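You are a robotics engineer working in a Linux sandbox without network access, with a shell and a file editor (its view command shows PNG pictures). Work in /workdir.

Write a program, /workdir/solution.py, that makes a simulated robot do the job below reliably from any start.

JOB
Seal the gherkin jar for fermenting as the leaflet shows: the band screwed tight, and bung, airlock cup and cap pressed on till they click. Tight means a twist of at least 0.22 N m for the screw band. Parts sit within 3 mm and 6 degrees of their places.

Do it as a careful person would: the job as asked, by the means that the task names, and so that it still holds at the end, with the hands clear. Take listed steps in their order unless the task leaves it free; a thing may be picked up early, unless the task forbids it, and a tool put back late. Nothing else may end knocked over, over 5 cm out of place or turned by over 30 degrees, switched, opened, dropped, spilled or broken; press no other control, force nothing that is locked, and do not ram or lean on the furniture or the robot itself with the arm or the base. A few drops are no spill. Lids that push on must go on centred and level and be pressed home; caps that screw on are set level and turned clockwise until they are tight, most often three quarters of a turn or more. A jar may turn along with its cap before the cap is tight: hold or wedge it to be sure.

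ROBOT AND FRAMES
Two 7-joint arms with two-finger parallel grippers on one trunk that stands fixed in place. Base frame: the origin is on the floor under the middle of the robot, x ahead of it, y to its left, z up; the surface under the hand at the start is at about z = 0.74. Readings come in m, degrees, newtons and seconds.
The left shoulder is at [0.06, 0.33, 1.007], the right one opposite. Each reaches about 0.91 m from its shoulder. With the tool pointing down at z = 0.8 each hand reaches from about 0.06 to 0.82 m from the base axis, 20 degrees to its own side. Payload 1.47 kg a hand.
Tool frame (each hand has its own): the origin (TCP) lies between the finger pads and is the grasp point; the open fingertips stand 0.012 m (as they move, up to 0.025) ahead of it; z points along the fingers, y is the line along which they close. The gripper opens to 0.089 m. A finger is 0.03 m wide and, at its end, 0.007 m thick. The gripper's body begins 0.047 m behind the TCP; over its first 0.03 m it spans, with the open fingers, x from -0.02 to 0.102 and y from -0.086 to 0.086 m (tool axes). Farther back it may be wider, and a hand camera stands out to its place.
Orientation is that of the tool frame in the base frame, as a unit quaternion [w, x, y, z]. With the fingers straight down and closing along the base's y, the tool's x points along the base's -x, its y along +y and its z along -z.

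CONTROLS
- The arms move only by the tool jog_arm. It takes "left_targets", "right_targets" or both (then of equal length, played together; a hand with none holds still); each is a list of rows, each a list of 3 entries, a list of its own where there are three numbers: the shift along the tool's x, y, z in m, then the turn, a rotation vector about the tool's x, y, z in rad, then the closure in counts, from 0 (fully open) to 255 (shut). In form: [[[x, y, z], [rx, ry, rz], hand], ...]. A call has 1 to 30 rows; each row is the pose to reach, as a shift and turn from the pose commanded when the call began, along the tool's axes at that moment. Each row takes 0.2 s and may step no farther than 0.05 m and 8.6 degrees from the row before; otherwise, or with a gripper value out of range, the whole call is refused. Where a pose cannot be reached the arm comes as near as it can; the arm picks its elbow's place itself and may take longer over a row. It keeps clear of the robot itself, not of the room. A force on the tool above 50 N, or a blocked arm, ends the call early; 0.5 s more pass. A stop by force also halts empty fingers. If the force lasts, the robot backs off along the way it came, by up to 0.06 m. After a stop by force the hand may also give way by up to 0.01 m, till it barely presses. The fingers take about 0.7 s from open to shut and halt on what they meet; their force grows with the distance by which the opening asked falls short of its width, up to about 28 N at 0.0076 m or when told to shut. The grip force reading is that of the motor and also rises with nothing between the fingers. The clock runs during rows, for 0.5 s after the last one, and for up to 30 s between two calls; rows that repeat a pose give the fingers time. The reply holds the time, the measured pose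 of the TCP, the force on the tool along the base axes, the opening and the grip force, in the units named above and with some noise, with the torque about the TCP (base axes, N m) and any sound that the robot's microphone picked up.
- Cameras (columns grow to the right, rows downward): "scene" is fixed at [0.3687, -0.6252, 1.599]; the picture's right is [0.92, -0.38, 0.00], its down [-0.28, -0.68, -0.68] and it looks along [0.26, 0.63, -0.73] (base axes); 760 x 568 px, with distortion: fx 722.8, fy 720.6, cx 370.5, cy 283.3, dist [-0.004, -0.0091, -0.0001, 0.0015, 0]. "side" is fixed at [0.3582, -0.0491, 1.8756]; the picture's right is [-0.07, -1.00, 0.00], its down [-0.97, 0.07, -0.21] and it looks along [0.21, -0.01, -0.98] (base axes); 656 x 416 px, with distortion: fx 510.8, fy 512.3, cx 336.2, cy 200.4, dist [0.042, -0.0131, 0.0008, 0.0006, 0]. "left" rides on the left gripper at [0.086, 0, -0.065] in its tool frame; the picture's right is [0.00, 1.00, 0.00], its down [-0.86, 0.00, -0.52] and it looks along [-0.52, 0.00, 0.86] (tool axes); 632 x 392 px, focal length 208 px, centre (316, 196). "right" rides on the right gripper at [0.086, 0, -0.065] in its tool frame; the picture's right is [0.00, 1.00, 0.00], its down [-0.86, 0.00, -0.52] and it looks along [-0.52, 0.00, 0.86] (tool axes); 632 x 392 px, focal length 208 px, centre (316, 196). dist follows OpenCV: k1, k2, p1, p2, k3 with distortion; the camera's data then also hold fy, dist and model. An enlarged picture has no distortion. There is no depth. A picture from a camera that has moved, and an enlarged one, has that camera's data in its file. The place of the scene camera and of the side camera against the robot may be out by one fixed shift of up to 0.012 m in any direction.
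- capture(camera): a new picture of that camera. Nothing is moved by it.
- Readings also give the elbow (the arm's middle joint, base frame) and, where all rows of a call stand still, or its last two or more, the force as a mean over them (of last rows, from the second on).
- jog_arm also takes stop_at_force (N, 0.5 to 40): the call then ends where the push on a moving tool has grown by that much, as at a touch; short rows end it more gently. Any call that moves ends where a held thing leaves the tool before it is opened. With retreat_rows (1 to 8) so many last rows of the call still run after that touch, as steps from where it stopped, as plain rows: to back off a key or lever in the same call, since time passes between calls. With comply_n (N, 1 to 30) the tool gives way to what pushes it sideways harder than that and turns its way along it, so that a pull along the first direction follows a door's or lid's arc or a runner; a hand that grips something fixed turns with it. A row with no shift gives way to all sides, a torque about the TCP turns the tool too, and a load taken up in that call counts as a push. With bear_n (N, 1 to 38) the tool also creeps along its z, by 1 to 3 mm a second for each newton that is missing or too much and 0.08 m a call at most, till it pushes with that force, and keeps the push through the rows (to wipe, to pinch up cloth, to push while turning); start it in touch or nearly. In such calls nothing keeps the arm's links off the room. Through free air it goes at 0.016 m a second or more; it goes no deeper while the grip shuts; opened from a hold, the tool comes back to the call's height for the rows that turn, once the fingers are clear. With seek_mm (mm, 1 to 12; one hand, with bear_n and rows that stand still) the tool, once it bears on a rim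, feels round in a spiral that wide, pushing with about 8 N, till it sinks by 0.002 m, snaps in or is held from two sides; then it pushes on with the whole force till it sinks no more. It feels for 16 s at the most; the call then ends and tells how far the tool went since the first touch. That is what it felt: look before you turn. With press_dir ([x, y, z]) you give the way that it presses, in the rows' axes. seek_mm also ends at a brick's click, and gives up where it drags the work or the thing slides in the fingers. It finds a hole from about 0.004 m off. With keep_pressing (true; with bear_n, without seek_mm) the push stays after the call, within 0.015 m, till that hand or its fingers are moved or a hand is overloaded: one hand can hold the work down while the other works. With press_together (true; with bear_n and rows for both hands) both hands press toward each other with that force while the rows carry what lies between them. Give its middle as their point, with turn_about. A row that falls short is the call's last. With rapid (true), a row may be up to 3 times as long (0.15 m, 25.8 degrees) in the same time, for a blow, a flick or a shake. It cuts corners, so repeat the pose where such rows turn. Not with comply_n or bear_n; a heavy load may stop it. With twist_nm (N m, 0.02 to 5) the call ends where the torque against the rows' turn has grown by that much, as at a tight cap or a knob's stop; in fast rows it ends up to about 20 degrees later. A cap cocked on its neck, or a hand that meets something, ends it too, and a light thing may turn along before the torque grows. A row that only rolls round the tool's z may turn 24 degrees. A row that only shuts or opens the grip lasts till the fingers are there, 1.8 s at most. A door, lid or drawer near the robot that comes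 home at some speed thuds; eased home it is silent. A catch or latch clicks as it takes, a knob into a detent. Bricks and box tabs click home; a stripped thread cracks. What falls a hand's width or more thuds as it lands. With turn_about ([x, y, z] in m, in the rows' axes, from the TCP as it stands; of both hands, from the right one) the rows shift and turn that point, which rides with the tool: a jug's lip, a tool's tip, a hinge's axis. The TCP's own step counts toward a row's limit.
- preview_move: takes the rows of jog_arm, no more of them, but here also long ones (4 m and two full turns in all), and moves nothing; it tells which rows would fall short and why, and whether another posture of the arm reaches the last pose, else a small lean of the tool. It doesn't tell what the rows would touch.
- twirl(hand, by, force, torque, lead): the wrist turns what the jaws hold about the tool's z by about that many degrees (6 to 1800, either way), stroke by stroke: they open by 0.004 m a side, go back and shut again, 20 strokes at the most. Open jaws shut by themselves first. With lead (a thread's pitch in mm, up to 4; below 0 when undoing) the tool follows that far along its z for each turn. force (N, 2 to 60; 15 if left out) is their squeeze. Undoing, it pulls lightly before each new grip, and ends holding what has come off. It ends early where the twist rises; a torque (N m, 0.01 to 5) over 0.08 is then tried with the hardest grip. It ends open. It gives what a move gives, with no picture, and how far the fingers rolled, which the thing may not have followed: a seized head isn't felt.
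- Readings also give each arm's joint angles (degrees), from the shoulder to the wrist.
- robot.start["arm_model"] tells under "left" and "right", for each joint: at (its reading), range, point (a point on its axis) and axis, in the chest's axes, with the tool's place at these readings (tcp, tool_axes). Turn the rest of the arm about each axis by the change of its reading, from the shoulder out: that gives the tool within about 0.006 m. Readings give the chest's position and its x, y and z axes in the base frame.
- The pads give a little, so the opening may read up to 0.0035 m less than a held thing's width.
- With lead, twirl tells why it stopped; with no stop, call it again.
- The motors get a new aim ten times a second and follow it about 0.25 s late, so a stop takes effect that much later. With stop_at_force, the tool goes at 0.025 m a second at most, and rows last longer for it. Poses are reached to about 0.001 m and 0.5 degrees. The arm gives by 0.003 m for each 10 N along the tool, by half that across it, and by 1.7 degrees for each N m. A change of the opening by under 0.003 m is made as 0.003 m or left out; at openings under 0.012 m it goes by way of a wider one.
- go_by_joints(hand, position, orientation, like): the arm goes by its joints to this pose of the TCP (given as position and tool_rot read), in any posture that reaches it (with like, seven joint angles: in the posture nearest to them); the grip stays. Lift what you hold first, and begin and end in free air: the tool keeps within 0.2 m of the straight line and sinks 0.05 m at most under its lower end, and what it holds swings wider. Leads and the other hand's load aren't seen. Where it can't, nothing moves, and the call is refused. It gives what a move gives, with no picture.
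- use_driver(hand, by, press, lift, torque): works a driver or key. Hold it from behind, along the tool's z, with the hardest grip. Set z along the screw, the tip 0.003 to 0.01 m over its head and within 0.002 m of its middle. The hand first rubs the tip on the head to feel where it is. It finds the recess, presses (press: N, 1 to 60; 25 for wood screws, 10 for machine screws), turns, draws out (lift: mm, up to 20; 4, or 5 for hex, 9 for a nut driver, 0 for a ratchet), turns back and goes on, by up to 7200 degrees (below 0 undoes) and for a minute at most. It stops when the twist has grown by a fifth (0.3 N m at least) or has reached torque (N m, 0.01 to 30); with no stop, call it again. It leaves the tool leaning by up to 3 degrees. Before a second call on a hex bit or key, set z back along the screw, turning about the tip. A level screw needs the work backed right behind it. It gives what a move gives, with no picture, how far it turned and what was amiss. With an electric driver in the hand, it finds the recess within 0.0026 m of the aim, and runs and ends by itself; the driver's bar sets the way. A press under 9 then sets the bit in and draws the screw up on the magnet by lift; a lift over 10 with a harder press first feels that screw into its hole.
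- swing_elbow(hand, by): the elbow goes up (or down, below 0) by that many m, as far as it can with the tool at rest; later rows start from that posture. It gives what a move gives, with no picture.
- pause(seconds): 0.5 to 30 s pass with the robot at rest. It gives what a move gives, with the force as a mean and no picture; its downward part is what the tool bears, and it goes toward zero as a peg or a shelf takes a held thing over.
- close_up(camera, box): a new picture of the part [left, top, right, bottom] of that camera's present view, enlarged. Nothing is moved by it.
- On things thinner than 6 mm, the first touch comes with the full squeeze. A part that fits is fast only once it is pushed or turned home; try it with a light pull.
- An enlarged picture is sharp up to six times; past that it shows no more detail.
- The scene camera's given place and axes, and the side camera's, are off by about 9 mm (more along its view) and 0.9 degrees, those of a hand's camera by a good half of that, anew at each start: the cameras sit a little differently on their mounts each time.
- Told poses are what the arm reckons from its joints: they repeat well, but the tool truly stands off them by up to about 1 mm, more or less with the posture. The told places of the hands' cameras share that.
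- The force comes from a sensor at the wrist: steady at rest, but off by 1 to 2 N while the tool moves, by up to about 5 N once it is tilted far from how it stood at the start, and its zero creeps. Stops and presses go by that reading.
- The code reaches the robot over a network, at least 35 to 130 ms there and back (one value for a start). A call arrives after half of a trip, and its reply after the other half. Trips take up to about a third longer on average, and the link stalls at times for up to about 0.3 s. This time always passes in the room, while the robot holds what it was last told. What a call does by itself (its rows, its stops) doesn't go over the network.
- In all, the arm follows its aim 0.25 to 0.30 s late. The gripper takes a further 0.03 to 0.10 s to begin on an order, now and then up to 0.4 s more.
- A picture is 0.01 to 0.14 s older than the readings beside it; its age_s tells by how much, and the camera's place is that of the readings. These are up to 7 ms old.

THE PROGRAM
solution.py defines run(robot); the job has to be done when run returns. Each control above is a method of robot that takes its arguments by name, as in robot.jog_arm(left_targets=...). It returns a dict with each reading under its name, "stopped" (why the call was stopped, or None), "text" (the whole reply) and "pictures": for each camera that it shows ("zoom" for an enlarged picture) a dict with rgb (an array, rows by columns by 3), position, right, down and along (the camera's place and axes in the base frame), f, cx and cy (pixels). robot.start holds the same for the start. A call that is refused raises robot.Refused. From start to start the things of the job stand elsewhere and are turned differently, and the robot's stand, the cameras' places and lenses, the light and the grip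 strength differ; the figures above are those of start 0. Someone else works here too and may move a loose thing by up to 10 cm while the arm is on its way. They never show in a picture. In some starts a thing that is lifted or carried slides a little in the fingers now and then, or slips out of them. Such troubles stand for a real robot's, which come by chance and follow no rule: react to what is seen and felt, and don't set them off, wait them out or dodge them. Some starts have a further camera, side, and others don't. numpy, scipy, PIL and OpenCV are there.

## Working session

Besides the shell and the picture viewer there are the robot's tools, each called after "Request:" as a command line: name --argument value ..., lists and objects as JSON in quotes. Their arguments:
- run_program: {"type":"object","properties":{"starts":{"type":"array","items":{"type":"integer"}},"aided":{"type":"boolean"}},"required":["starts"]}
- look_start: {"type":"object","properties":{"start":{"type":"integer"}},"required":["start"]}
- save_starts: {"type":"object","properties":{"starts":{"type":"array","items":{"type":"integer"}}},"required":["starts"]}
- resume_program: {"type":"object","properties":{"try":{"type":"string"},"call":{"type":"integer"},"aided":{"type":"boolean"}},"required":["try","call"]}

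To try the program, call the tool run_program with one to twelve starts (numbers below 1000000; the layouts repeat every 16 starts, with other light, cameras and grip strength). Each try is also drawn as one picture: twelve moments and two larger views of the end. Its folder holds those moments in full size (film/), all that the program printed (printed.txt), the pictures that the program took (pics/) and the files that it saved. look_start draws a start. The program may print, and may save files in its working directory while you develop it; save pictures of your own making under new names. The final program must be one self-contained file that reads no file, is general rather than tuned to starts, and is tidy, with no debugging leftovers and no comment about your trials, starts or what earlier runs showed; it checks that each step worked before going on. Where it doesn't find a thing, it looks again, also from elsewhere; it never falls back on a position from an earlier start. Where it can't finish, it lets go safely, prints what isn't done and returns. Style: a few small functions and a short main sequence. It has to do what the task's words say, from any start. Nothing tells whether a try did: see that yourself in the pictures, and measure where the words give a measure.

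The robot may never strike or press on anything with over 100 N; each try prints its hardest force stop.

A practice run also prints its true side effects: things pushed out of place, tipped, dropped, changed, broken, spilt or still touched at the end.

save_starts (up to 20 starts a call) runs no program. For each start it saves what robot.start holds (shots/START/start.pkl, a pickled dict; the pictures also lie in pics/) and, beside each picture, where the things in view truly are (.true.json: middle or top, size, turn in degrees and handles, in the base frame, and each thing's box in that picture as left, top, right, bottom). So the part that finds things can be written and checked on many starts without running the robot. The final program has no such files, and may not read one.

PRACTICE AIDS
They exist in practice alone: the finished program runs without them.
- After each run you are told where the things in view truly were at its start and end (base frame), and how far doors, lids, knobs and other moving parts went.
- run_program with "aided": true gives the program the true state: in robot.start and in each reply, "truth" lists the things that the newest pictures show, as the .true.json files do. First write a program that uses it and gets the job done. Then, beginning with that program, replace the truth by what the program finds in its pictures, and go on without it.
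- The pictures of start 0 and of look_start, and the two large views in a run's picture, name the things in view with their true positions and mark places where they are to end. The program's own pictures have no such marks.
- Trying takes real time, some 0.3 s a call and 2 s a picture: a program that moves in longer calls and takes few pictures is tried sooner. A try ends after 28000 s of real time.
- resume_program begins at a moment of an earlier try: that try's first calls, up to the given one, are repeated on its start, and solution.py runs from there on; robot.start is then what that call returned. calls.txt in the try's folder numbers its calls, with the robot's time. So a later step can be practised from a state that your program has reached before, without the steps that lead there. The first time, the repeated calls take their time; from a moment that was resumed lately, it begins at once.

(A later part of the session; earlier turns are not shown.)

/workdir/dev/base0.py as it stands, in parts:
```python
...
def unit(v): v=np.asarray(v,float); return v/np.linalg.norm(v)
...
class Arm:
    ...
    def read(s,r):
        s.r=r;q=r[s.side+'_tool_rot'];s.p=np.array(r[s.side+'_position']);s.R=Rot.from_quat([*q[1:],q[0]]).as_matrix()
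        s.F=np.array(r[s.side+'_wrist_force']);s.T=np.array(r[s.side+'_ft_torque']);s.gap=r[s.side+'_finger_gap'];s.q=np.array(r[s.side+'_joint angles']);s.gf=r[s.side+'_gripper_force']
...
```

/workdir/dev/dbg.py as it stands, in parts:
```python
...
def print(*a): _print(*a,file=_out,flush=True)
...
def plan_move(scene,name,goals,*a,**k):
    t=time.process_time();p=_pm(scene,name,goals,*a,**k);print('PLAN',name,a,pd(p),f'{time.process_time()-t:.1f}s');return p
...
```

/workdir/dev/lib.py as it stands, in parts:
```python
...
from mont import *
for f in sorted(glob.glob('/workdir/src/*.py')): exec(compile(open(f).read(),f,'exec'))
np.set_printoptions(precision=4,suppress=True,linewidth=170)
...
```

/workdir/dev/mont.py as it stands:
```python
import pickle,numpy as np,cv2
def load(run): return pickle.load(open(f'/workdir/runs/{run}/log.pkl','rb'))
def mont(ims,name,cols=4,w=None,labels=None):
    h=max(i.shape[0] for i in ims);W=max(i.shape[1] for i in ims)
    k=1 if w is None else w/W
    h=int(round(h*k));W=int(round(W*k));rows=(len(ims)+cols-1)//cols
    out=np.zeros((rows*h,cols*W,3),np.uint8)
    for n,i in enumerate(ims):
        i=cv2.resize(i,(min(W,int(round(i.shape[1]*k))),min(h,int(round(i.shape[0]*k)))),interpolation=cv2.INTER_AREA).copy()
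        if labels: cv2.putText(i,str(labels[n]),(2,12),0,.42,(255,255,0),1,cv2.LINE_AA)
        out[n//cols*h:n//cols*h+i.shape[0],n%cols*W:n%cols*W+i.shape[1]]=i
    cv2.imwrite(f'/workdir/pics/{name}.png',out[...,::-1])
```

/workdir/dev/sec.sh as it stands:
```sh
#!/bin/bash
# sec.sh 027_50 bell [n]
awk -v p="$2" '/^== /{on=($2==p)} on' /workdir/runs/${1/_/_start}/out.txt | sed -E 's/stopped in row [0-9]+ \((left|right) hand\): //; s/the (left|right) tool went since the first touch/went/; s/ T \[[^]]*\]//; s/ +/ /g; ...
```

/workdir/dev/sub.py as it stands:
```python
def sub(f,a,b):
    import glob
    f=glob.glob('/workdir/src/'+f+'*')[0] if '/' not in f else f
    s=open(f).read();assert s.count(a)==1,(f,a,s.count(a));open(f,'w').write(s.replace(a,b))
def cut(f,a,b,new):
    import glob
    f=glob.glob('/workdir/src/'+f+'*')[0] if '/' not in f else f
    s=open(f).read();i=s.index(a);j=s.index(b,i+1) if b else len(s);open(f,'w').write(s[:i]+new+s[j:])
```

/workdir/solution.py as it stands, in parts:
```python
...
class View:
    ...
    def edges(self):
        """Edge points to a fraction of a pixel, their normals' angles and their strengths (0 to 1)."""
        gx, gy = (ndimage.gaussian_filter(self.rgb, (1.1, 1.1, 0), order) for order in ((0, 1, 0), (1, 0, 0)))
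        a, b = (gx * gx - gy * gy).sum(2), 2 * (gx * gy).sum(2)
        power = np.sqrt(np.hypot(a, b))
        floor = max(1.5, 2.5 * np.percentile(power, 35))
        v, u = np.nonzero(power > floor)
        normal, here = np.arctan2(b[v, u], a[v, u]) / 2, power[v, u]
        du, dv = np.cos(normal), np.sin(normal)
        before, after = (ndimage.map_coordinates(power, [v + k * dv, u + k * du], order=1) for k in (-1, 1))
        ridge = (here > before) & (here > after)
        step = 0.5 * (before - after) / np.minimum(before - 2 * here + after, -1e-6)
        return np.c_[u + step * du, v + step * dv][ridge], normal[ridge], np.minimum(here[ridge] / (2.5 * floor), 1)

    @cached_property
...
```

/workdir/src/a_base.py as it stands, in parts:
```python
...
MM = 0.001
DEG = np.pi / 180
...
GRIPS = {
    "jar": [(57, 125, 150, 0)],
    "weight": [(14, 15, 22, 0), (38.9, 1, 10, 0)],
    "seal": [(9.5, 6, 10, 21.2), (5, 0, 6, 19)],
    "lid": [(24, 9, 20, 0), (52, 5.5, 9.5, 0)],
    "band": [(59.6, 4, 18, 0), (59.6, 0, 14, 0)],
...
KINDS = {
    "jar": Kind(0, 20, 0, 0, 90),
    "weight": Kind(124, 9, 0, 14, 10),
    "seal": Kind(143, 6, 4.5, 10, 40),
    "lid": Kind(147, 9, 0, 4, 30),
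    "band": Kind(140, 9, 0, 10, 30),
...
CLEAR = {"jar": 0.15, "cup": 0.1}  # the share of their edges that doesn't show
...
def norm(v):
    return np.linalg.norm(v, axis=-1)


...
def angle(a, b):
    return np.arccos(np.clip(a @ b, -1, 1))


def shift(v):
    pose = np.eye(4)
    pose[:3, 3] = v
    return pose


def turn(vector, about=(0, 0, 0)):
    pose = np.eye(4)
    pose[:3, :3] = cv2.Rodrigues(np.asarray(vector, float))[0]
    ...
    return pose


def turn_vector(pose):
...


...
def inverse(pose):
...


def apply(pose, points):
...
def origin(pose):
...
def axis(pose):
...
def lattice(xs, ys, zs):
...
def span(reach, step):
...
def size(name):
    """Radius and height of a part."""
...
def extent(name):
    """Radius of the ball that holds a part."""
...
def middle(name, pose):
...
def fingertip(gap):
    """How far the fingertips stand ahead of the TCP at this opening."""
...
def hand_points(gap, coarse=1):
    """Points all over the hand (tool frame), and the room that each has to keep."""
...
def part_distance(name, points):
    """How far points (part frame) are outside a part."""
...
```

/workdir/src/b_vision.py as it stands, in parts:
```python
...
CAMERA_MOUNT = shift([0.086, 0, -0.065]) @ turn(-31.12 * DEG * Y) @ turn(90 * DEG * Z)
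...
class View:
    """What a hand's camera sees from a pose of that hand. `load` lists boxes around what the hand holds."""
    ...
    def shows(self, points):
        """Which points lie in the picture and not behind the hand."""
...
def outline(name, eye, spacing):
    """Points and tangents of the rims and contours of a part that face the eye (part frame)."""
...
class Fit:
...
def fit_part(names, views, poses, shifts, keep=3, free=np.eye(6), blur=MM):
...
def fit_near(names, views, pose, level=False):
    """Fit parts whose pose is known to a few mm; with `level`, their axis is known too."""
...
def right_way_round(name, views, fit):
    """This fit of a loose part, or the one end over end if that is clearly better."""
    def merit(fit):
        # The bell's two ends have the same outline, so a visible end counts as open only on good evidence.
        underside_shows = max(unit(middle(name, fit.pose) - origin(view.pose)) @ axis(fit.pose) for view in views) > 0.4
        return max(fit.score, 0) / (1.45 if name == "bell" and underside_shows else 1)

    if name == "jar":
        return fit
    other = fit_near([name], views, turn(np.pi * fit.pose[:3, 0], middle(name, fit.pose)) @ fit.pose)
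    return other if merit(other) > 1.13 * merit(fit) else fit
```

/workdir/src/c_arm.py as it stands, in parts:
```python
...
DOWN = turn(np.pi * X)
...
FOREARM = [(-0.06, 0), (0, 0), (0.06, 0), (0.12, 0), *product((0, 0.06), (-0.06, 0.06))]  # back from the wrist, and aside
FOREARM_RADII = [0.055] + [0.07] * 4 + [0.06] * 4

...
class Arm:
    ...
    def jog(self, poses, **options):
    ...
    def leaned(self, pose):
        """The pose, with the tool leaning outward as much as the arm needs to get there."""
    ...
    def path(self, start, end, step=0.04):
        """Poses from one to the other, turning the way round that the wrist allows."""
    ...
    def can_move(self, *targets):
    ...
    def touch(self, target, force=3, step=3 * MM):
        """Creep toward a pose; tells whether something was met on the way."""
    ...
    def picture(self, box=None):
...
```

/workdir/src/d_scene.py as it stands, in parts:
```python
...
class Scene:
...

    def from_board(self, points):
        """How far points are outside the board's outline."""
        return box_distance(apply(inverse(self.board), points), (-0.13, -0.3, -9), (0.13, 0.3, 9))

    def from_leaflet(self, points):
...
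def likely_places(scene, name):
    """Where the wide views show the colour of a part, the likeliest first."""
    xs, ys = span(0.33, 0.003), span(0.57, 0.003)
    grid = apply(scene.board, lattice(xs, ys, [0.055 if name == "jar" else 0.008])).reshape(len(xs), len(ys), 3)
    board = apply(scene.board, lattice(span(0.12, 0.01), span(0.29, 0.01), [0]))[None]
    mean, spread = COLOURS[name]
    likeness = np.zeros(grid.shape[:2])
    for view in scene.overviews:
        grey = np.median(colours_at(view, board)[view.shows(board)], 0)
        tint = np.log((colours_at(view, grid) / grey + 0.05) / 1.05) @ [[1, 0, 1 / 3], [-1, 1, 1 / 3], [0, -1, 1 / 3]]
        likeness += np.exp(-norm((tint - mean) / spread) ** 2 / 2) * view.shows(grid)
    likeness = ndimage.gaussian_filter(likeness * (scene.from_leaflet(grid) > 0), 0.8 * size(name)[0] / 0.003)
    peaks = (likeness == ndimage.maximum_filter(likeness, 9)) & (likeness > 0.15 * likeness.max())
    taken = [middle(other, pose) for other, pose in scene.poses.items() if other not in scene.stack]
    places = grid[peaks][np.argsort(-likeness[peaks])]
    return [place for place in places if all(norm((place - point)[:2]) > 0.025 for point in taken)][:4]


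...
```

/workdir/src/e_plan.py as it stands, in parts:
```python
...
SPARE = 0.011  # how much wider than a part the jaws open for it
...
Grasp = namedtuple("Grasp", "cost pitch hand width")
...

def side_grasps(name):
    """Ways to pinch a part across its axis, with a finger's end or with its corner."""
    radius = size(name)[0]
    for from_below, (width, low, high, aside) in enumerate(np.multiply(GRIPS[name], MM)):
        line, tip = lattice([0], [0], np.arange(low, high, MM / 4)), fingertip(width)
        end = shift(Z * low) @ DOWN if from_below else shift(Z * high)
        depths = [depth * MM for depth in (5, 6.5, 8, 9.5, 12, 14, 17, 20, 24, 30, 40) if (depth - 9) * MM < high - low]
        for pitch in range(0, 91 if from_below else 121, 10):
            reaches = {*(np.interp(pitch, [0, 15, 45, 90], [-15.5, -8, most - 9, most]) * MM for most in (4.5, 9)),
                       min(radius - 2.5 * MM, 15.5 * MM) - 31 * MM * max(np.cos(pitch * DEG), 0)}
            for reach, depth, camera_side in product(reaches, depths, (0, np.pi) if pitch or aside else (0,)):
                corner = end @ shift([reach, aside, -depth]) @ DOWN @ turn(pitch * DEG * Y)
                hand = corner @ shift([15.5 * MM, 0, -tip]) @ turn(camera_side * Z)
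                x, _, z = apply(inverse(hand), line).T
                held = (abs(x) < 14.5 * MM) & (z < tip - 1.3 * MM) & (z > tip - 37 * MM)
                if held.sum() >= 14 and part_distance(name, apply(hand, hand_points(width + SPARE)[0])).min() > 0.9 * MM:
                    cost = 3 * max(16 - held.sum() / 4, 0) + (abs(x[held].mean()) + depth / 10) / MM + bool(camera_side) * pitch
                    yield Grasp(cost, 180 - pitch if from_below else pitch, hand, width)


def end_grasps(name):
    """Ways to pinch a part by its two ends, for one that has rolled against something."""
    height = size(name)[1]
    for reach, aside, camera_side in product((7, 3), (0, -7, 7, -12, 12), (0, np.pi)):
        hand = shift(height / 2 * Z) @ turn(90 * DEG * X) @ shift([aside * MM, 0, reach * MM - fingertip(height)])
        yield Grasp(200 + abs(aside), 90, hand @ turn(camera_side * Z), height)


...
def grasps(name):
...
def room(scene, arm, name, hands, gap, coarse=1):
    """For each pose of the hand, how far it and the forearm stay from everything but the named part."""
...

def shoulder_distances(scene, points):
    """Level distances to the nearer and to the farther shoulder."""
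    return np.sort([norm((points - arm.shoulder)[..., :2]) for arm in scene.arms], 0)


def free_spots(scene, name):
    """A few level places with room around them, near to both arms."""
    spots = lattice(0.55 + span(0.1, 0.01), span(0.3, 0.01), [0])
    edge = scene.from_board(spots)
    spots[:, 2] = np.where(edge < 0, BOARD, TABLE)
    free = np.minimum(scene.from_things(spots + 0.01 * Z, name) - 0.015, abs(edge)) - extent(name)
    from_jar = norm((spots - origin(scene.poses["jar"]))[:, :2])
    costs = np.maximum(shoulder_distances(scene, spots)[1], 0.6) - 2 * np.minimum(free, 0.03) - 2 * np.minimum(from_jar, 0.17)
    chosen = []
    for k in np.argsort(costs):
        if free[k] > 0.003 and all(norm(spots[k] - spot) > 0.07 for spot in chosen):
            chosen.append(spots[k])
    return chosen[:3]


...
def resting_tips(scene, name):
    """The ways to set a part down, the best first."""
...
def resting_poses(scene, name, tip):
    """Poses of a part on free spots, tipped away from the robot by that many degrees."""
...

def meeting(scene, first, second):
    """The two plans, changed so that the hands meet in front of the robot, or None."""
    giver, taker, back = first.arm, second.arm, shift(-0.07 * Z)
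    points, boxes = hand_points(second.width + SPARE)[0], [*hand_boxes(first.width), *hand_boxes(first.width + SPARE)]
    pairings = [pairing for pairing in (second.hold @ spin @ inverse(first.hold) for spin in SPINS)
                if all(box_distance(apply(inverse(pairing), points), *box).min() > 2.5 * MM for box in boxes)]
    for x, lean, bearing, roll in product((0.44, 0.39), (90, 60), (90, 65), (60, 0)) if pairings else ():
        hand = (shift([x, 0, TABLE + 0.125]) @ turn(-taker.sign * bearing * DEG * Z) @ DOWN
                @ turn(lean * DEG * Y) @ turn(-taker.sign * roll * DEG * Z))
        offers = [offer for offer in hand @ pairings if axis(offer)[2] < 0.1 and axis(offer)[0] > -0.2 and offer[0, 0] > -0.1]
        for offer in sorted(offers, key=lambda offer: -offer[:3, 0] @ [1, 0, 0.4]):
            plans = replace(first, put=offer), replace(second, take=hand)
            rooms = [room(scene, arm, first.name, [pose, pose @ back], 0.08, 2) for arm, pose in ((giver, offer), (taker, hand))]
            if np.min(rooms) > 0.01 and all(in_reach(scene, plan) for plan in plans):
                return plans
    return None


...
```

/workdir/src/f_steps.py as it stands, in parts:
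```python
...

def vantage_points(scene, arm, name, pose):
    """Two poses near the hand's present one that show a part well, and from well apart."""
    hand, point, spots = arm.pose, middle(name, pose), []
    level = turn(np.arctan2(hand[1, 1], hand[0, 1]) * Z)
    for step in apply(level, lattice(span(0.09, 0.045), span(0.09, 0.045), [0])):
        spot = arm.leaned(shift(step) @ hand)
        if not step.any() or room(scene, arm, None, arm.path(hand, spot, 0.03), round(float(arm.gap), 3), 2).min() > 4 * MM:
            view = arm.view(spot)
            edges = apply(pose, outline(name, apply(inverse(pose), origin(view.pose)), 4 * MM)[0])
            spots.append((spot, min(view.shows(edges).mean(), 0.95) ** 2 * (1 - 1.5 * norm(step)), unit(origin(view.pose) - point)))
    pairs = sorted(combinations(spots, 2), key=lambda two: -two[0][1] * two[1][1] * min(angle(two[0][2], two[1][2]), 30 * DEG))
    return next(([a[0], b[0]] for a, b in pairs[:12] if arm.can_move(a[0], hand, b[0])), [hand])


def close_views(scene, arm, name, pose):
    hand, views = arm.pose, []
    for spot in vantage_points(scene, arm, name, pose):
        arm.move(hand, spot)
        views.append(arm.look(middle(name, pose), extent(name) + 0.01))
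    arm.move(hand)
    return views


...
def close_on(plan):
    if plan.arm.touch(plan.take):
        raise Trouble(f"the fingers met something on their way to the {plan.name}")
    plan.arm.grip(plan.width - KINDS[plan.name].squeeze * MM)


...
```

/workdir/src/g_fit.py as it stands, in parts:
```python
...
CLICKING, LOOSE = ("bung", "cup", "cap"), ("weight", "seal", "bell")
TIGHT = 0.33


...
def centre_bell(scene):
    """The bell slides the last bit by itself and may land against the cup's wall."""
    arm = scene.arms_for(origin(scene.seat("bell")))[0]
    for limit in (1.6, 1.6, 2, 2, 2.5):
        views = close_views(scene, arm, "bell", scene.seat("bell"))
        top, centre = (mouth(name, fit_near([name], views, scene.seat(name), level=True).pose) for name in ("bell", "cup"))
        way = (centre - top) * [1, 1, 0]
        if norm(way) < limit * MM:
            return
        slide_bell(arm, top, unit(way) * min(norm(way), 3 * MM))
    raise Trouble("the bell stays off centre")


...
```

```bash
cd /workdir; dev/sec.sh 052_140 weight 100 | tail -n +50; grep -B1 "flipped" runs/0{27,29,34,36,40,52}*/out.txt | grep -v "^--" | sed -E 's/runs.//; s/.out.txt//; s/ +/ /g' | paste - - | awk '{print $1,$3,$4,$(NF-6),$(NF-5),$(NF-3),$(NF-2),$(NF-1),$NF}' | grep -v "sh 0.[012]" | head -70
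```

```text
PASS weight None
PLAN weight ((0, -70, 70),) left pitch 60 w 14 hold [-26.3 -0. 31.6] to [0.45 0.02 0.74] lean/twist [(30, 37), (60, 50)]
 #83 sight weight [449.8 21.7 758.8] d [ 0.3 -0.7 2.3] tilt 90.2 da 0.6 sh 0.96
475 grip l [477.6 21.5 773.1] F [0.3 0.3 0.2] gap 0.0136 19.5 []
 #85 check_hold weight [-17. -0. 26.1] d [-0.6 -0. 0.3] tilt 119.6 da 0.4 sh 0.92
 #86 check_hold weight [-16.7 -0. 25.9] d [ 0.3 -0. -0.2] tilt 119.9 da 0.3 sh 0.90
489 touch<set_down left 4.8 l [436. 17.9 779.7] F [ 0.3 -0.3 0.3] gap 0.0136 19.8 ['touch']
 #87 sightings weight [449. 20.7 752.4] d [-1. 0.3 0. ] tilt 0.5 da 0.5 sh 0.82
 TRUE [('weight', [0.45, 0.02, 0.751], -95.0, 0), ('jar', [0.676, -0.153, 0.829], 175.0, 0)]
weight: no hand can take the weight as it lies
 #89 sightings jar [ 674.9 -151.8 830.5] d [-1.3 0.2 1.5] tilt 0.1 da 0.1 sh 0.68
 #91 sightings weight [448.8 20.6 754.2] d [-0.2 -0.1 1.8] tilt 0.2 da 0.6 sh 0.81
== weight state 2 t 522.5
PLAN jar ((0, 60),) right pitch 10 w 57 hold [-23.3 -0. 152.4] to [ 0.64 -0.07 0.75] lean/twist [(10, 4), (10, -5)]
 #93 sight jar [ 676.1 -151.6 829. ] d [ 1.2 0.2 -1.5] tilt 0.1 da 0.0 sh 0.72
544 grip r [ 673.6 -152.8 907.6] F [ 2.4 0.2 -0.5] gap 0.0524 28.3 []
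 #95 sight jar [638.6 -66.4 829.2] d [0.7 0.2 0.2] tilt 0.3 da 0.3 sh 0.76
PLAN weight ((0, 10), 0.0) right pitch 0 w 14 hold [ 0. -0. 42.3] to [ 0.64 -0.07 0.88] lean/twist [(0, -2), (0, -5)]
 #97 sight jar [639.3 -66.1 830.1] d [ 0.4 -0. 1.1] tilt 0.0 da 0.0 sh 0.66
 #99 sight weight [449.3 19.9 751.6] d [ 0.5 -0.7 -2.6] tilt 0.2 da 0.0 sh 0.98
587 grip r [449.1 20.6 782.3] F [ 0.3 0.9 -0.5] gap 0.0136 19.8 []
 #101 check_hold weight [-0.2 -0. 30.5] d [-0.2 -0. -0.4] tilt 179.9 da 0.1 sh 0.97
 #102 check_hold weight [-0.2 -0. 30.5] d [-0. -0. 0.] tilt 179.9 da 0.0 sh 0.98
602 touch<lower_in left 3.2 r [639.5 -66.1 920.2] F [-0.2 0.9 -0.5] gap 0.0136 19.8 ['touch']
 #103 sight weight [639.8 -66. 889.7] d [0.5 0.1 0.2] tilt 0.5 da 0.5 sh 0.97
 TRUE [('weight', [0.64, -0.067, 0.889], -116.0, 0), ('jar', [0.64, -0.067, 0.829], 175.0, 0)]
029_start68- find weight 0.4s 029_start68: weight 3 31 0.52
029_start72- inspect weight 0.3s 029_start72: weight 5 14 0.46
029_start72- inspect weight 0.3s 029_start72: weight 17 29 0.52
029_start72- inspect weight 0.3s 029_start72: weight 10 37 0.55
029_start72- sight weight 0.3s 029_start72: weight 34 41 0.53
029_start72- find weight 0.3s 029_start72: weight -1 33 0.53
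029_start72- inspect weight 0.4s 029_start72: weight 22 28 0.51
029_start75- inspect bell 0.3s 029_start75: bell 55 63 0.82
034_start72- inspect weight 0.4s 034_start72: weight 30 37 0.55
034_start72- inspect bell 0.3s 034_start72: bell 23 18 0.56
034_start72- inspect bell 0.2s 034_start72: bell 46 48 0.83
034_start82- inspect lid 0.5s 034_start82: lid 70 81 0.58
034_start85- inspect lid 0.4s 034_start85: lid -30 8 0.42
034_start85- inspect band 0.6s 034_start85: band 17 30 0.47
034_start85- inspect bell 0.3s 034_start85: bell 15 17 0.55
034_start86- inspect weight 0.3s 034_start86: weight -3 8 0.46
034_start87- inspect band 0.5s 034_start87: band 24 35 0.48
034_start88- inspect weight 0.3s 034_start88: weight 22 38 0.56
034_start89- inspect band 0.5s 034_start89: band 10 15 0.43
034_start90- inspect bell 0.3s 034_start90: bell 52 57 0.89
034_start90- inspect cap 0.4s 034_start90: cap 24 36 0.52
034_start91- inspect bell 0.3s 034_start91: bell 56 66 0.84
034_start91- find lid 0.5s 034_start91: lid 78 108 0.60
034_start91- inspect lid 0.4s 034_start91: lid -2 21 0.48
034_start92- inspect band 0.5s 034_start92: band 11 15 0.44
036_start104- inspect cap 0.4s 036_start104: cap -8 6 0.42
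036_start107- inspect lid 0.4s 036_start107: lid -8 26 0.54
036_start107- sight bell 0.4s 036_start107: bell 60 62 0.97
036_start107- sightings bell 0.3s 036_start107: bell 53 64 0.82
036_start111- sightings bung 0.3s 036_start111: bung 14 25 0.48
036_start111- inspect bung 0.3s 036_start111: bung 2 2 0.41
036_start99- inspect bell 0.3s 036_start99: bell 27 29 0.78
040_start114- inspect lid 0.3s 040_start114: lid -21 26 0.54
040_start122- inspect bell 0.2s 040_start122: bell 16 22 0.74
040_start123- inspect bell 0.2s 040_start123: bell 37 43 0.68
040_start123- inspect bung 0.3s 040_start123: bung 47 62 0.69
040_start123- inspect weight 0.3s 040_start123: weight 37 48 0.59
040_start123- inspect lid 0.3s 040_start123: lid -30 22 0.51
040_start124- inspect bell 0.3s 040_start124: bell 53 60 0.80
040_start125- inspect lid 0.3s 040_start125: lid -38 33 0.57
052_start129- sightings bell 0.2s 052_start129: bell 11 33 0.60
052_start133- sight cup 0.4s 052_start133: cup 21 25 0.55
052_start133- sightings cup 0.4s 052_start133: cup -13 57 0.67
052_start133- sight cup 0.4s 052_start133: cup 31 38 0.61
052_start133- sightings cup 0.4s 052_start133: cup -21 40 0.59
052_start138- inspect lid 0.3s 052_start138: lid 0 1 0.05
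052_start139- inspect bell 0.2s 052_start139: bell 56 68 0.85
052_start140- sight bell 0.3s 052_start140: bell 64 62 0.99
```

View /workdir/runs/052_start136/film.png

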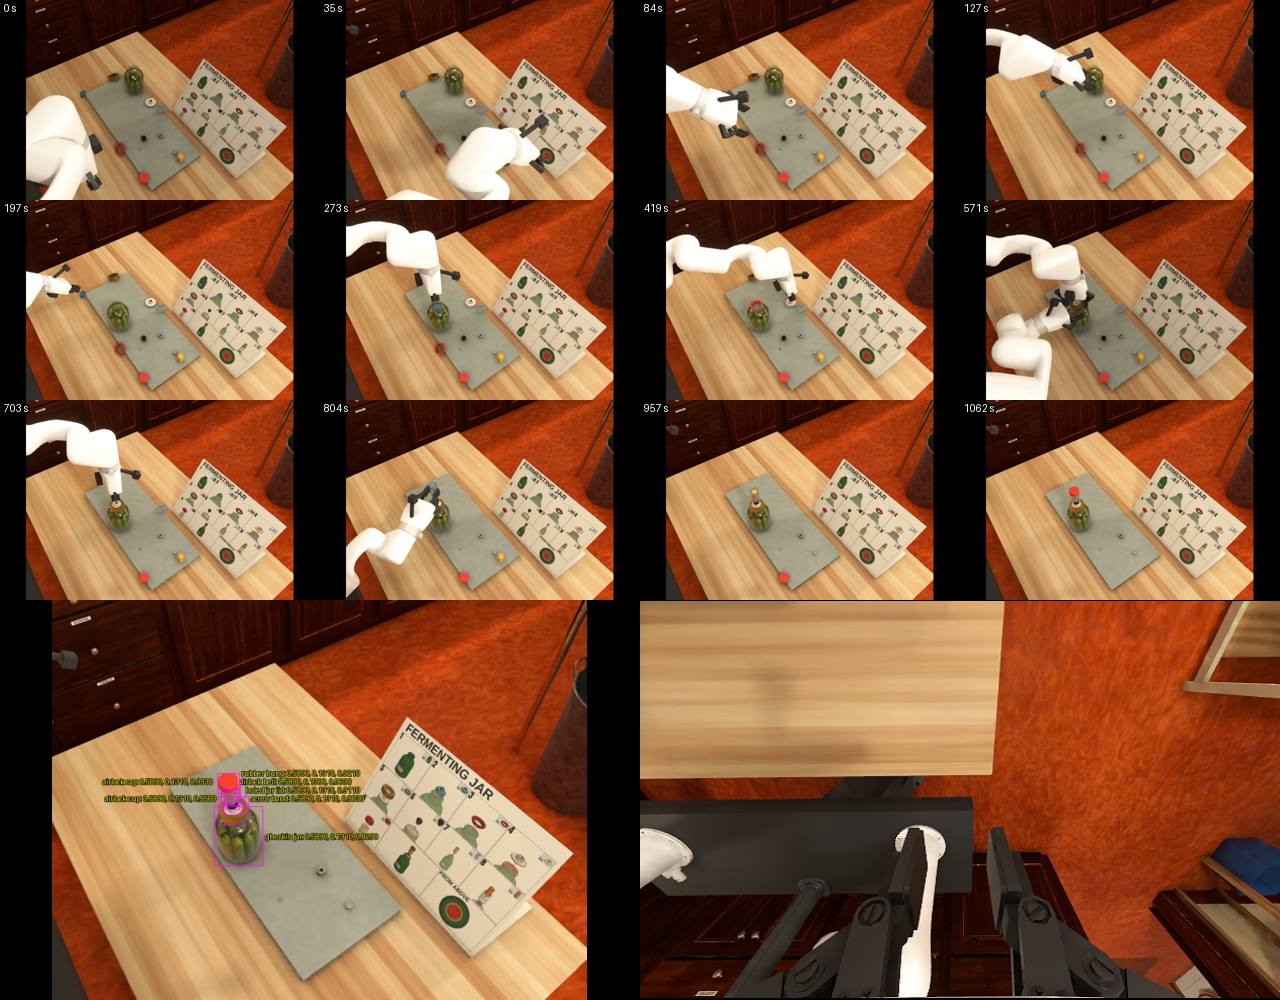

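```bash
cd /workdir/dev; cat > /tmp/ed.py <<'EOF'
from sub import *
sub('d','''    likeness = ndimage.gaussian_filter(likeness * (scene.from_leaflet(grid) > 0), 0.8 * size(name)[0] / 0.003)
''','''    likeness *= (scene.from_leaflet(grid) > 0) & (scene.from_shoulders(grid)[0] < 0.92)
    likeness = ndimage.gaussian_filter(likeness, 0.8 * size(name)[0] / 0.003)
''')
cut('e','def shoulder_distances','def free_spots','')
sub('d','''    def from_board(self, points):''','''    def from_shoulders(self, points):
        """Level distances to the nearer and to the farther shoulder."""
        return np.sort([norm((points - arm.shoulder)[..., :2]) for arm in self.arms], 0)

    def from_board(self, points):''')
import glob,re
for f in glob.glob('/workdir/src/*.py'):
    s=open(f).read();open(f,'w').write(s.replace('shoulder_distances(scene, ','scene.from_shoulders('))
sub('f','''    if plan.arm.touch(plan.take):
''','''    if plan.arm.touch(plan.take) and norm(origin(plan.arm.pose) - origin(plan.take)) > 1.5 * MM:
''')
sub('b','''merit(other) > 1.13 * merit(fit) else fit''','''merit(other) > (1.5 if name in CLEAR else 1.13) * merit(fit) else fit''')
EOF
PYTHONPATH=. python /tmp/ed.py; cd ..; cat src/*.py > /tmp/all.py; python -m pyflakes /tmp/all.py; wc /tmp/all.py; awk 'length>120{print FILENAME":"FNR": "$0}' src/*.py
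```

```text
 1584  9422 72908 /tmp/all.py
src/a_base.py:28:     "jar": [(0, 0), (46, 0), (49, 4), (49, 95), (42.1, 115), (26.15, 125), (26.15, 150), (22, 150), (22, 124), (0, 124)],
src/a_base.py:31:     "lid": [(12, 0), (16.8, 0), (16.8, 6), (26, 6), (26, 9), (12, 9), (12, 20), (8.65, 20), (7.4, 18.8), (7.4, 6), (12, 6)],
src/a_base.py:177:     return np.interp(gap / MM, [0, 8, 17, 37, 47, 58, 72, 81, 89], [24.8, 25.2, 25.4, 24.5, 23.4, 21.6, 18.3, 15.4, 12]) * MM
src/b_vision.py:113:             points, tangents = outline(name, eye - place, coarse * np.hypot(*size(name)) / (7 if name == "fill line" else 16))
src/c_arm.py:6: FOREARM = [(-0.06, 0), (0, 0), (0.06, 0), (0.12, 0), *product((0, 0.06), (-0.06, 0.06))]  # back from the wrist, and aside
src/c_arm.py:48:         return {f"{self.side}_targets": [[origin(step).tolist(), turn_vector(step).tolist(), self.closure] for step in steps]}
src/c_arm.py:124:         self.jog(self.path(self.pose, target, max(step, norm(origin(target) - origin(self.pose)) / 29)), stop_at_force=force)
src/c_arm.py:167:         view.rgb, view.f, view.centre = picture["rgb"].astype(np.float32), picture["f"], np.r_[picture["cx"], picture["cy"]] - 0.5
src/d_scene.py:115:     poses = [shift(y * Y) @ turn(yaw * Z, origin(guess)) @ guess for y, yaw in product(span(0.5, 0.1), span(15 * DEG, 3 * DEG))]
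src/d_scene.py:165:         for bearing in np.linspace(0, 2 * np.pi, int(np.sin(tip) * max(24, extent(name) / 1.4 / MM)) + 1, endpoint=False):
src/e_plan.py:36:                 if held.sum() >= 14 and part_distance(name, apply(hand, hand_points(width + SPARE)[0])).min() > 0.9 * MM:
src/e_plan.py:37:                     cost = 3 * max(16 - held.sum() / 4, 0) + (abs(x[held].mean()) + depth / 10) / MM + bool(camera_side) * pitch
src/e_plan.py:87:     """Plans, the easiest first, to take a part at a pose by a grasp whose pitch is in a range, and near its first end."""
src/e_plan.py:131:     costs = np.maximum(scene.from_shoulders(spots)[1], 0.6) - 2 * np.minimum(free, 0.03) - 2 * np.minimum(from_jar, 0.17)
src/e_plan.py:154:     return [shift(spot) @ turn(bearing * DEG * Z) @ rest for spot, bearing in product(free_spots(scene, name), bearings)]
src/e_plan.py:159:     plans = (plan_move(scene, name, resting_poses(scene, name, tip), (tip, tip - 70, tip + 70)) for tip in resting_tips(scene, name))
src/e_plan.py:172:         offers = [offer for offer in hand @ pairings if axis(offer)[2] < 0.1 and axis(offer)[0] > -0.2 and offer[0, 0] > -0.1]
src/e_plan.py:175:             rooms = [room(scene, arm, first.name, [pose, pose @ back], 0.08, 2) for arm, pose in ((giver, offer), (taker, hand))]
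src/f_steps.py:9:         if not step.any() or room(scene, arm, None, arm.path(hand, spot, 0.03), round(float(arm.gap), 3), 2).min() > 4 * MM:
src/f_steps.py:12:             spots.append((spot, min(view.shows(edges).mean(), 0.95) ** 2 * (1 - 1.5 * norm(step)), unit(origin(view.pose) - point)))
src/f_steps.py:13:     pairs = sorted(combinations(spots, 2), key=lambda two: -two[0][1] * two[1][1] * min(angle(two[0][2], two[1][2]), 30 * DEG))
src/f_steps.py:66:         fit = fit_part([name], [view], [plan.hold], np.outer(span(0.006, MM), across), free=np.r_[across, 0, 0, 0][None])
src/g_fit.py:3: GOES_ON = {"weight": "jar", "seal": "jar", "lid": "seal", "band": "lid", "bung": "lid", "cup": "bung", "bell": "cup", "cap": "cup"}
src/g_fit.py:224:         top, centre = (mouth(name, fit_near([name], views, scene.seat(name), level=True).pose) for name in ("bell", "cup"))
python3.13: No module named pyflakes
```

```bash
cd /workdir/dev; cat > /tmp/ed.py <<'EOF'
from sub import *
sub('a','''(42.1, 115), (26.15, 125), (26.15, 150), (22, 150), (22, 124), (0, 124)],''','''(42.1, 115), (26.15, 125), (26.15, 150), (22, 150), (22, 124),
            (0, 124)],''')
sub('a','''(8.65, 20), (7.4, 18.8), (7.4, 6), (12, 6)],''','''(8.65, 20), (7.4, 18.8), (7.4, 6),
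            (12, 6)],''')
sub('a','''    return np.interp(gap / MM, [0, 8, 17, 37, 47, 58, 72, 81, 89], [24.8, 25.2, 25.4, 24.5, 23.4, 21.6, 18.3, 15.4, 12]) * MM
''','''    gaps, tips = [0, 8, 17, 37, 47, 58, 72, 81, 89], [24.8, 25.2, 25.4, 24.5, 23.4, 21.6, 18.3, 15.4, 12]
    return np.interp(gap / MM, gaps, tips) * MM
''')
sub('b','''            points, tangents = outline(name, eye - place, coarse * np.hypot(*size(name)) / (7 if name == "fill line" else 16))
''','''            spacing = coarse * np.hypot(*size(name)) / (7 if name == "fill line" else 16)
            points, tangents = outline(name, eye - place, spacing)
''')
cut('c','FOREARM = [','FOREARM_RADII','''
# Balls that cover the forearm: how far back from the wrist and how far aside, then their radii.
FOREARM = [(-0.06, 0), (0, 0), (0.06, 0), (0.12, 0), *product((0, 0.06), (-0.06, 0.06))]
''')
sub('c','''        return {f"{self.side}_targets": [[origin(step).tolist(), turn_vector(step).tolist(), self.closure] for step in steps]}
''','''        rows = [[origin(step).tolist(), turn_vector(step).tolist(), self.closure] for step in steps]
        return {f"{self.side}_targets": rows}
''')
sub('c','''        self.jog(self.path(self.pose, target, max(step, norm(origin(target) - origin(self.pose)) / 29)), stop_at_force=force)
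''','''        step = max(step, norm(origin(target) - origin(self.pose)) / 29)
        self.jog(self.path(self.pose, target, step), stop_at_force=force)
''')
sub('c','''        view.rgb, view.f, view.centre = picture["rgb"].astype(np.float32), picture["f"], np.r_[picture["cx"], picture["cy"]] - 0.5
''','''        view.rgb = picture["rgb"].astype(np.float32)
        view.f, view.centre = picture["f"], np.r_[picture["cx"], picture["cy"]] - 0.5
''')
sub('d','''turn(yaw * Z, origin(guess)) @ guess for y, yaw''','''turn(yaw * Z, origin(guess)) @ guess
             for y, yaw''')
sub('d','''        for bearing in np.linspace(0, 2 * np.pi, int(np.sin(tip) * max(24, extent(name) / 1.4 / MM)) + 1, endpoint=False):
''','''        count = int(np.sin(tip) * max(24, extent(name) / 1.4 / MM)) + 1
        for bearing in np.linspace(0, 2 * np.pi, count, endpoint=False):
''')
cut('e','def side_grasps','def end_grasps','''def pinches(name, width, low, high, aside, from_below):
    """Pitches, depths and poses of the hand with a finger's end or its corner over one of a part's grips."""
    end = shift(Z * low) @ DOWN if from_below else shift(Z * high)
    depths = [depth * MM for depth in (5, 6.5, 8, 9.5, 12, 14, 17, 20, 24, 30, 40) if (depth - 9) * MM < high - low]
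    for pitch in range(0, 91 if from_below else 121, 10):
        reaches = {*(np.interp(pitch, [0, 15, 45, 90], [-15.5, -8, most - 9, most]) * MM for most in (4.5, 9)),
                   min(size(name)[0] - 2.5 * MM, 15.5 * MM) - 31 * MM * max(np.cos(pitch * DEG), 0)}
        for reach, depth, camera_side in product(reaches, depths, (0, np.pi) if pitch or aside else (0,)):
            corner = end @ shift([reach, aside, -depth]) @ DOWN @ turn(pitch * DEG * Y)
            yield pitch, depth, camera_side, corner @ shift([15.5 * MM, 0, -fingertip(width)]) @ turn(camera_side * Z)


def side_grasps(name):
    """Ways to pinch a part across its axis, with enough of it between the pads and room for the hand."""
    for from_below, (width, low, high, aside) in enumerate(np.multiply(GRIPS[name], MM)):
        line, tip = lattice([0], [0], np.arange(low, high, MM / 4)), fingertip(width)
        points = hand_points(width + SPARE)[0]
        for pitch, depth, camera_side, hand in pinches(name, width, low, high, aside, from_below):
            x, _, z = apply(inverse(hand), line).T
            held = (abs(x) < 14.5 * MM) & (z < tip - 1.3 * MM) & (z > tip - 37 * MM)
            if held.sum() >= 14 and part_distance(name, apply(hand, points)).min() > 0.9 * MM:
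                unsure = 3 * max(16 - held.sum() / 4, 0) + (abs(x[held].mean()) + depth / 10) / MM
                yield Grasp(unsure + bool(camera_side) * pitch, 180 - pitch if from_below else pitch, hand, width)


''')
sub('e','''"""Plans, the easiest first, to take a part at a pose by a grasp whose pitch is in a range, and near its first end."""''',
 '''"""Plans, the easiest first, to take a part at a pose with a pitch within a range, best near its first value."""''')
sub('e','''    costs = np.maximum(scene.from_shoulders(spots)[1], 0.6) - 2 * np.minimum(free, 0.03) - 2 * np.minimum(from_jar, 0.17)
''','''    far = scene.from_shoulders(spots)[1]
    costs = np.maximum(far, 0.6) - 2 * np.minimum(free, 0.03) - 2 * np.minimum(from_jar, 0.17)
''')
sub('e','''@ rest for spot, bearing in product(free_spots(scene, name), bearings)]''','''@ rest for spot in free_spots(scene, name) for bearing in bearings]''')
cut('e','    plans = (plan_move(scene, name, resting_poses','def meeting','''    for tip in resting_tips(scene, name):
        if plan := plan_move(scene, name, resting_poses(scene, name, tip), (tip, tip - 70, tip + 70)):
            return plan
    return None


''')
sub('e','''for offer in hand @ pairings if axis(offer)[2]''','''for offer in hand @ pairings
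                  if axis(offer)[2]''')
sub('e','''0.08, 2) for arm, pose in ((giver''','''0.08, 2)
                     for arm, pose in ((giver''')
cut('f','def vantage_points','def close_views','''Vantage = namedtuple("Vantage", "hand worth direction")


def vantage_points(scene, arm, name, pose):
    """Two poses near the hand's present one that show a part well, and from well apart."""
    def merit(pair):
        a, b = pair
        return a.worth * b.worth * min(angle(a.direction, b.direction), 30 * DEG)

    hand, gap, spots = arm.pose, round(float(arm.gap), 3), []
    level = turn(np.arctan2(hand[1, 1], hand[0, 1]) * Z)
    for step in apply(level, lattice(span(0.09, 0.045), span(0.09, 0.045), [0])):
        spot = arm.leaned(shift(step) @ hand)
        if not step.any() or room(scene, arm, None, arm.path(hand, spot, 0.03), gap, 2).min() > 4 * MM:
            view = arm.view(spot)
            edges = apply(pose, outline(name, apply(inverse(pose), origin(view.pose)), 4 * MM)[0])
            worth = min(view.shows(edges).mean(), 0.95) ** 2 * (1 - 1.5 * norm(step))
            spots.append(Vantage(spot, worth, unit(origin(view.pose) - middle(name, pose))))
    pairs = sorted(combinations(spots, 2), key=merit, reverse=True)[:12]
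    return next(([a.hand, b.hand] for a, b in pairs if arm.can_move(a.hand, hand, b.hand)), [hand])


''')
sub('f','''        fit = fit_part([name], [view], [plan.hold], np.outer(span(0.006, MM), across), free=np.r_[across, 0, 0, 0][None])
''','''        free = np.r_[across, 0, 0, 0][None]
        fit = fit_part([name], [view], [plan.hold], np.outer(span(0.006, MM), across), free=free)
''')
sub('g','''"band": "lid", "bung": "lid", "cup": "bung", "bell": "cup", "cap": "cup"}
''','''"band": "lid",
           "bung": "lid", "cup": "bung", "bell": "cup", "cap": "cup"}

''')
sub('g','''level=True).pose) for name in ("bell", "cup"))''','''level=True).pose)
                       for name in ("bell", "cup"))''')
sub('g','TIGHT = 0.33\n','TIGHT = 0.33  # N m, well over the 0.22 that is asked\n')
EOF
python - <<'EOF'
from lib import *
pickle.dump({n:[(g.cost,g.pitch,g.hand,g.width) for g in grasps(n)] for n in KINDS},open('/tmp/g0.pkl','wb'))
EOF
PYTHONPATH=. python /tmp/ed.py; python - <<'EOF'
from lib import *
G=pickle.load(open('/tmp/g0.pkl','rb'))
print(all(len(G[n])==len(grasps(n)) and all(abs(a[0]-b.cost)<1e-9 and a[1]==b.pitch and np.allclose(a[2],b.hand) for a,b in zip(G[n],grasps(n))) for n in KINDS))
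import traceback
# blank picture / part out of view
hand=shift([.5,0,1.])@DOWN
for label,rgb,pose in (('blank',np.zeros((392,632,3),np.float32),shift([.5,0,.76])),('noise',np.random.rand(392,632,3).astype(np.float32)*3,shift([.5,0,.76])),('out',np.random.rand(392,632,3).astype(np.float32)*255,shift([.5,2,.76])),('behind',np.random.rand(392,632,3).astype(np.float32)*255,shift([.5,0,1.5]))):
    v=View(hand,CAMERA_MOUNT,.05);v.rgb=rgb
    try: print(label,fit_near(['lid'],[v],pose).share)
    except Exception as e: print(label,repr(e))
EOF
cd ..; awk 'length>120{print FILENAME":"FNR": "$0}' src/*.py; cat src/*.py > /tmp/all.py; python - <<'EOF'
import ast,builtins,re
s=open('/tmp/all.py').read();t=ast.parse(s)
names=[n.name for n in ast.walk(t) if isinstance(n,(ast.FunctionDef,ast.ClassDef))]+[a.asname or a.name for n in ast.walk(t) if isinstance(n,(ast.Import,ast.ImportFrom)) for a in n.names]+[n.id for n in ast.walk(t) if isinstance(n,ast.Name) and isinstance(n.ctx,ast.Store)]
print('unused',[n for n in set(names) if len(re.findall(r'\b'+n+r'\b',s))<2])
defined=set(names)|{a.arg for n in ast.walk(t) if isinstance(n,ast.arguments) for a in n.args+n.kwonlyargs+[x for x in (n.vararg,n.kwarg) if x]}|set(dir(builtins))|{n.name for n in ast.walk(t) if isinstance(n,ast.ExceptHandler)}
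print('undefined',{n.id for n in ast.walk(t) if isinstance(n,ast.Name)}-defined)
EOF
```

```text
True
blank IndexError('index 0 is out of bounds for axis 0 with size 0')
noise IndexError('index 0 is out of bounds for axis 0 with size 0')
out 0.0
behind 0.0
unused ['run']
undefined set()
```

```bash
cd /workdir/dev; cat > /tmp/ed.py <<'EOF'
from sub import *
sub('b','''        return np.c_[u + step * du, v + step * dv][ridge], normal[ridge], np.minimum(here[ridge] / (2.5 * floor), 1)
''','''        edges = np.c_[u + step * du, v + step * dv, normal, np.minimum(here / (2.5 * floor), 1)][ridge]
        if not len(edges):  # A blank picture gets one edge of no strength, so that fits to it simply fail.
            edges = np.zeros((1, 4))
        return edges[:, :2], edges[:, 2], edges[:, 3]
''')
EOF
PYTHONPATH=. python /tmp/ed.py; python - <<'EOF'
from lib import *
hand=shift([.5,0,1.])@DOWN
v=View(hand,CAMERA_MOUNT,.05);v.rgb=np.zeros((392,632,3),np.float32);print(fit_near(['lid'],[v],shift([.5,0,.76])).share)
EOF
python b2.py 052_128 052_138 052_140 052_137 | cut -c1-250; cd ..; cat src/*.py > solution.py; python -c "import ast;ast.parse(open('solution.py').read())"; grep -n "open(\|truth\|pickle" solution.py; md5sum solution.py; cp solution.py final_v1.py
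```

```text
9.276547320592129e-14
28 8s jar l0w57:0/-3>0/-3 7cm 0.004; cup l80w34:22/-44>80/49; bell r10w22:11/-5>10/4
38 9s jar r0w57:0/-1>0/4 17cm 0.055; weight l0w14:1/-2>0/5 + r0w14:0/-4>0/4; cup l120w34:34/31>30/38 + r70w34:22/-42>70/-47; bell r10w22:10/-1>10/4
40 3s jar r0w57:0/3>0/-4 8cm 0.004; cup r60w34:30/-100>60/-45; bell PASS r90w22:10/-82>90/-149 l20w22:90/-49>20/4
37 7s jar r10w57:10/3>10/0 7cm 0.004; lid l60w24:35/3>60/47 + r0w24:0/-4>0/0; band l40w60:17/1>40/-4 + r0w60:0/-4>0/0; bung PASS r180w14:1/-5>90/-16 l0w23:90/11>0/2; cup l80w34:14/-112>80/53; bell r0w22:0/-2>0/0
95be71487035cbfad041ed6e4fc079a4  solution.py
```

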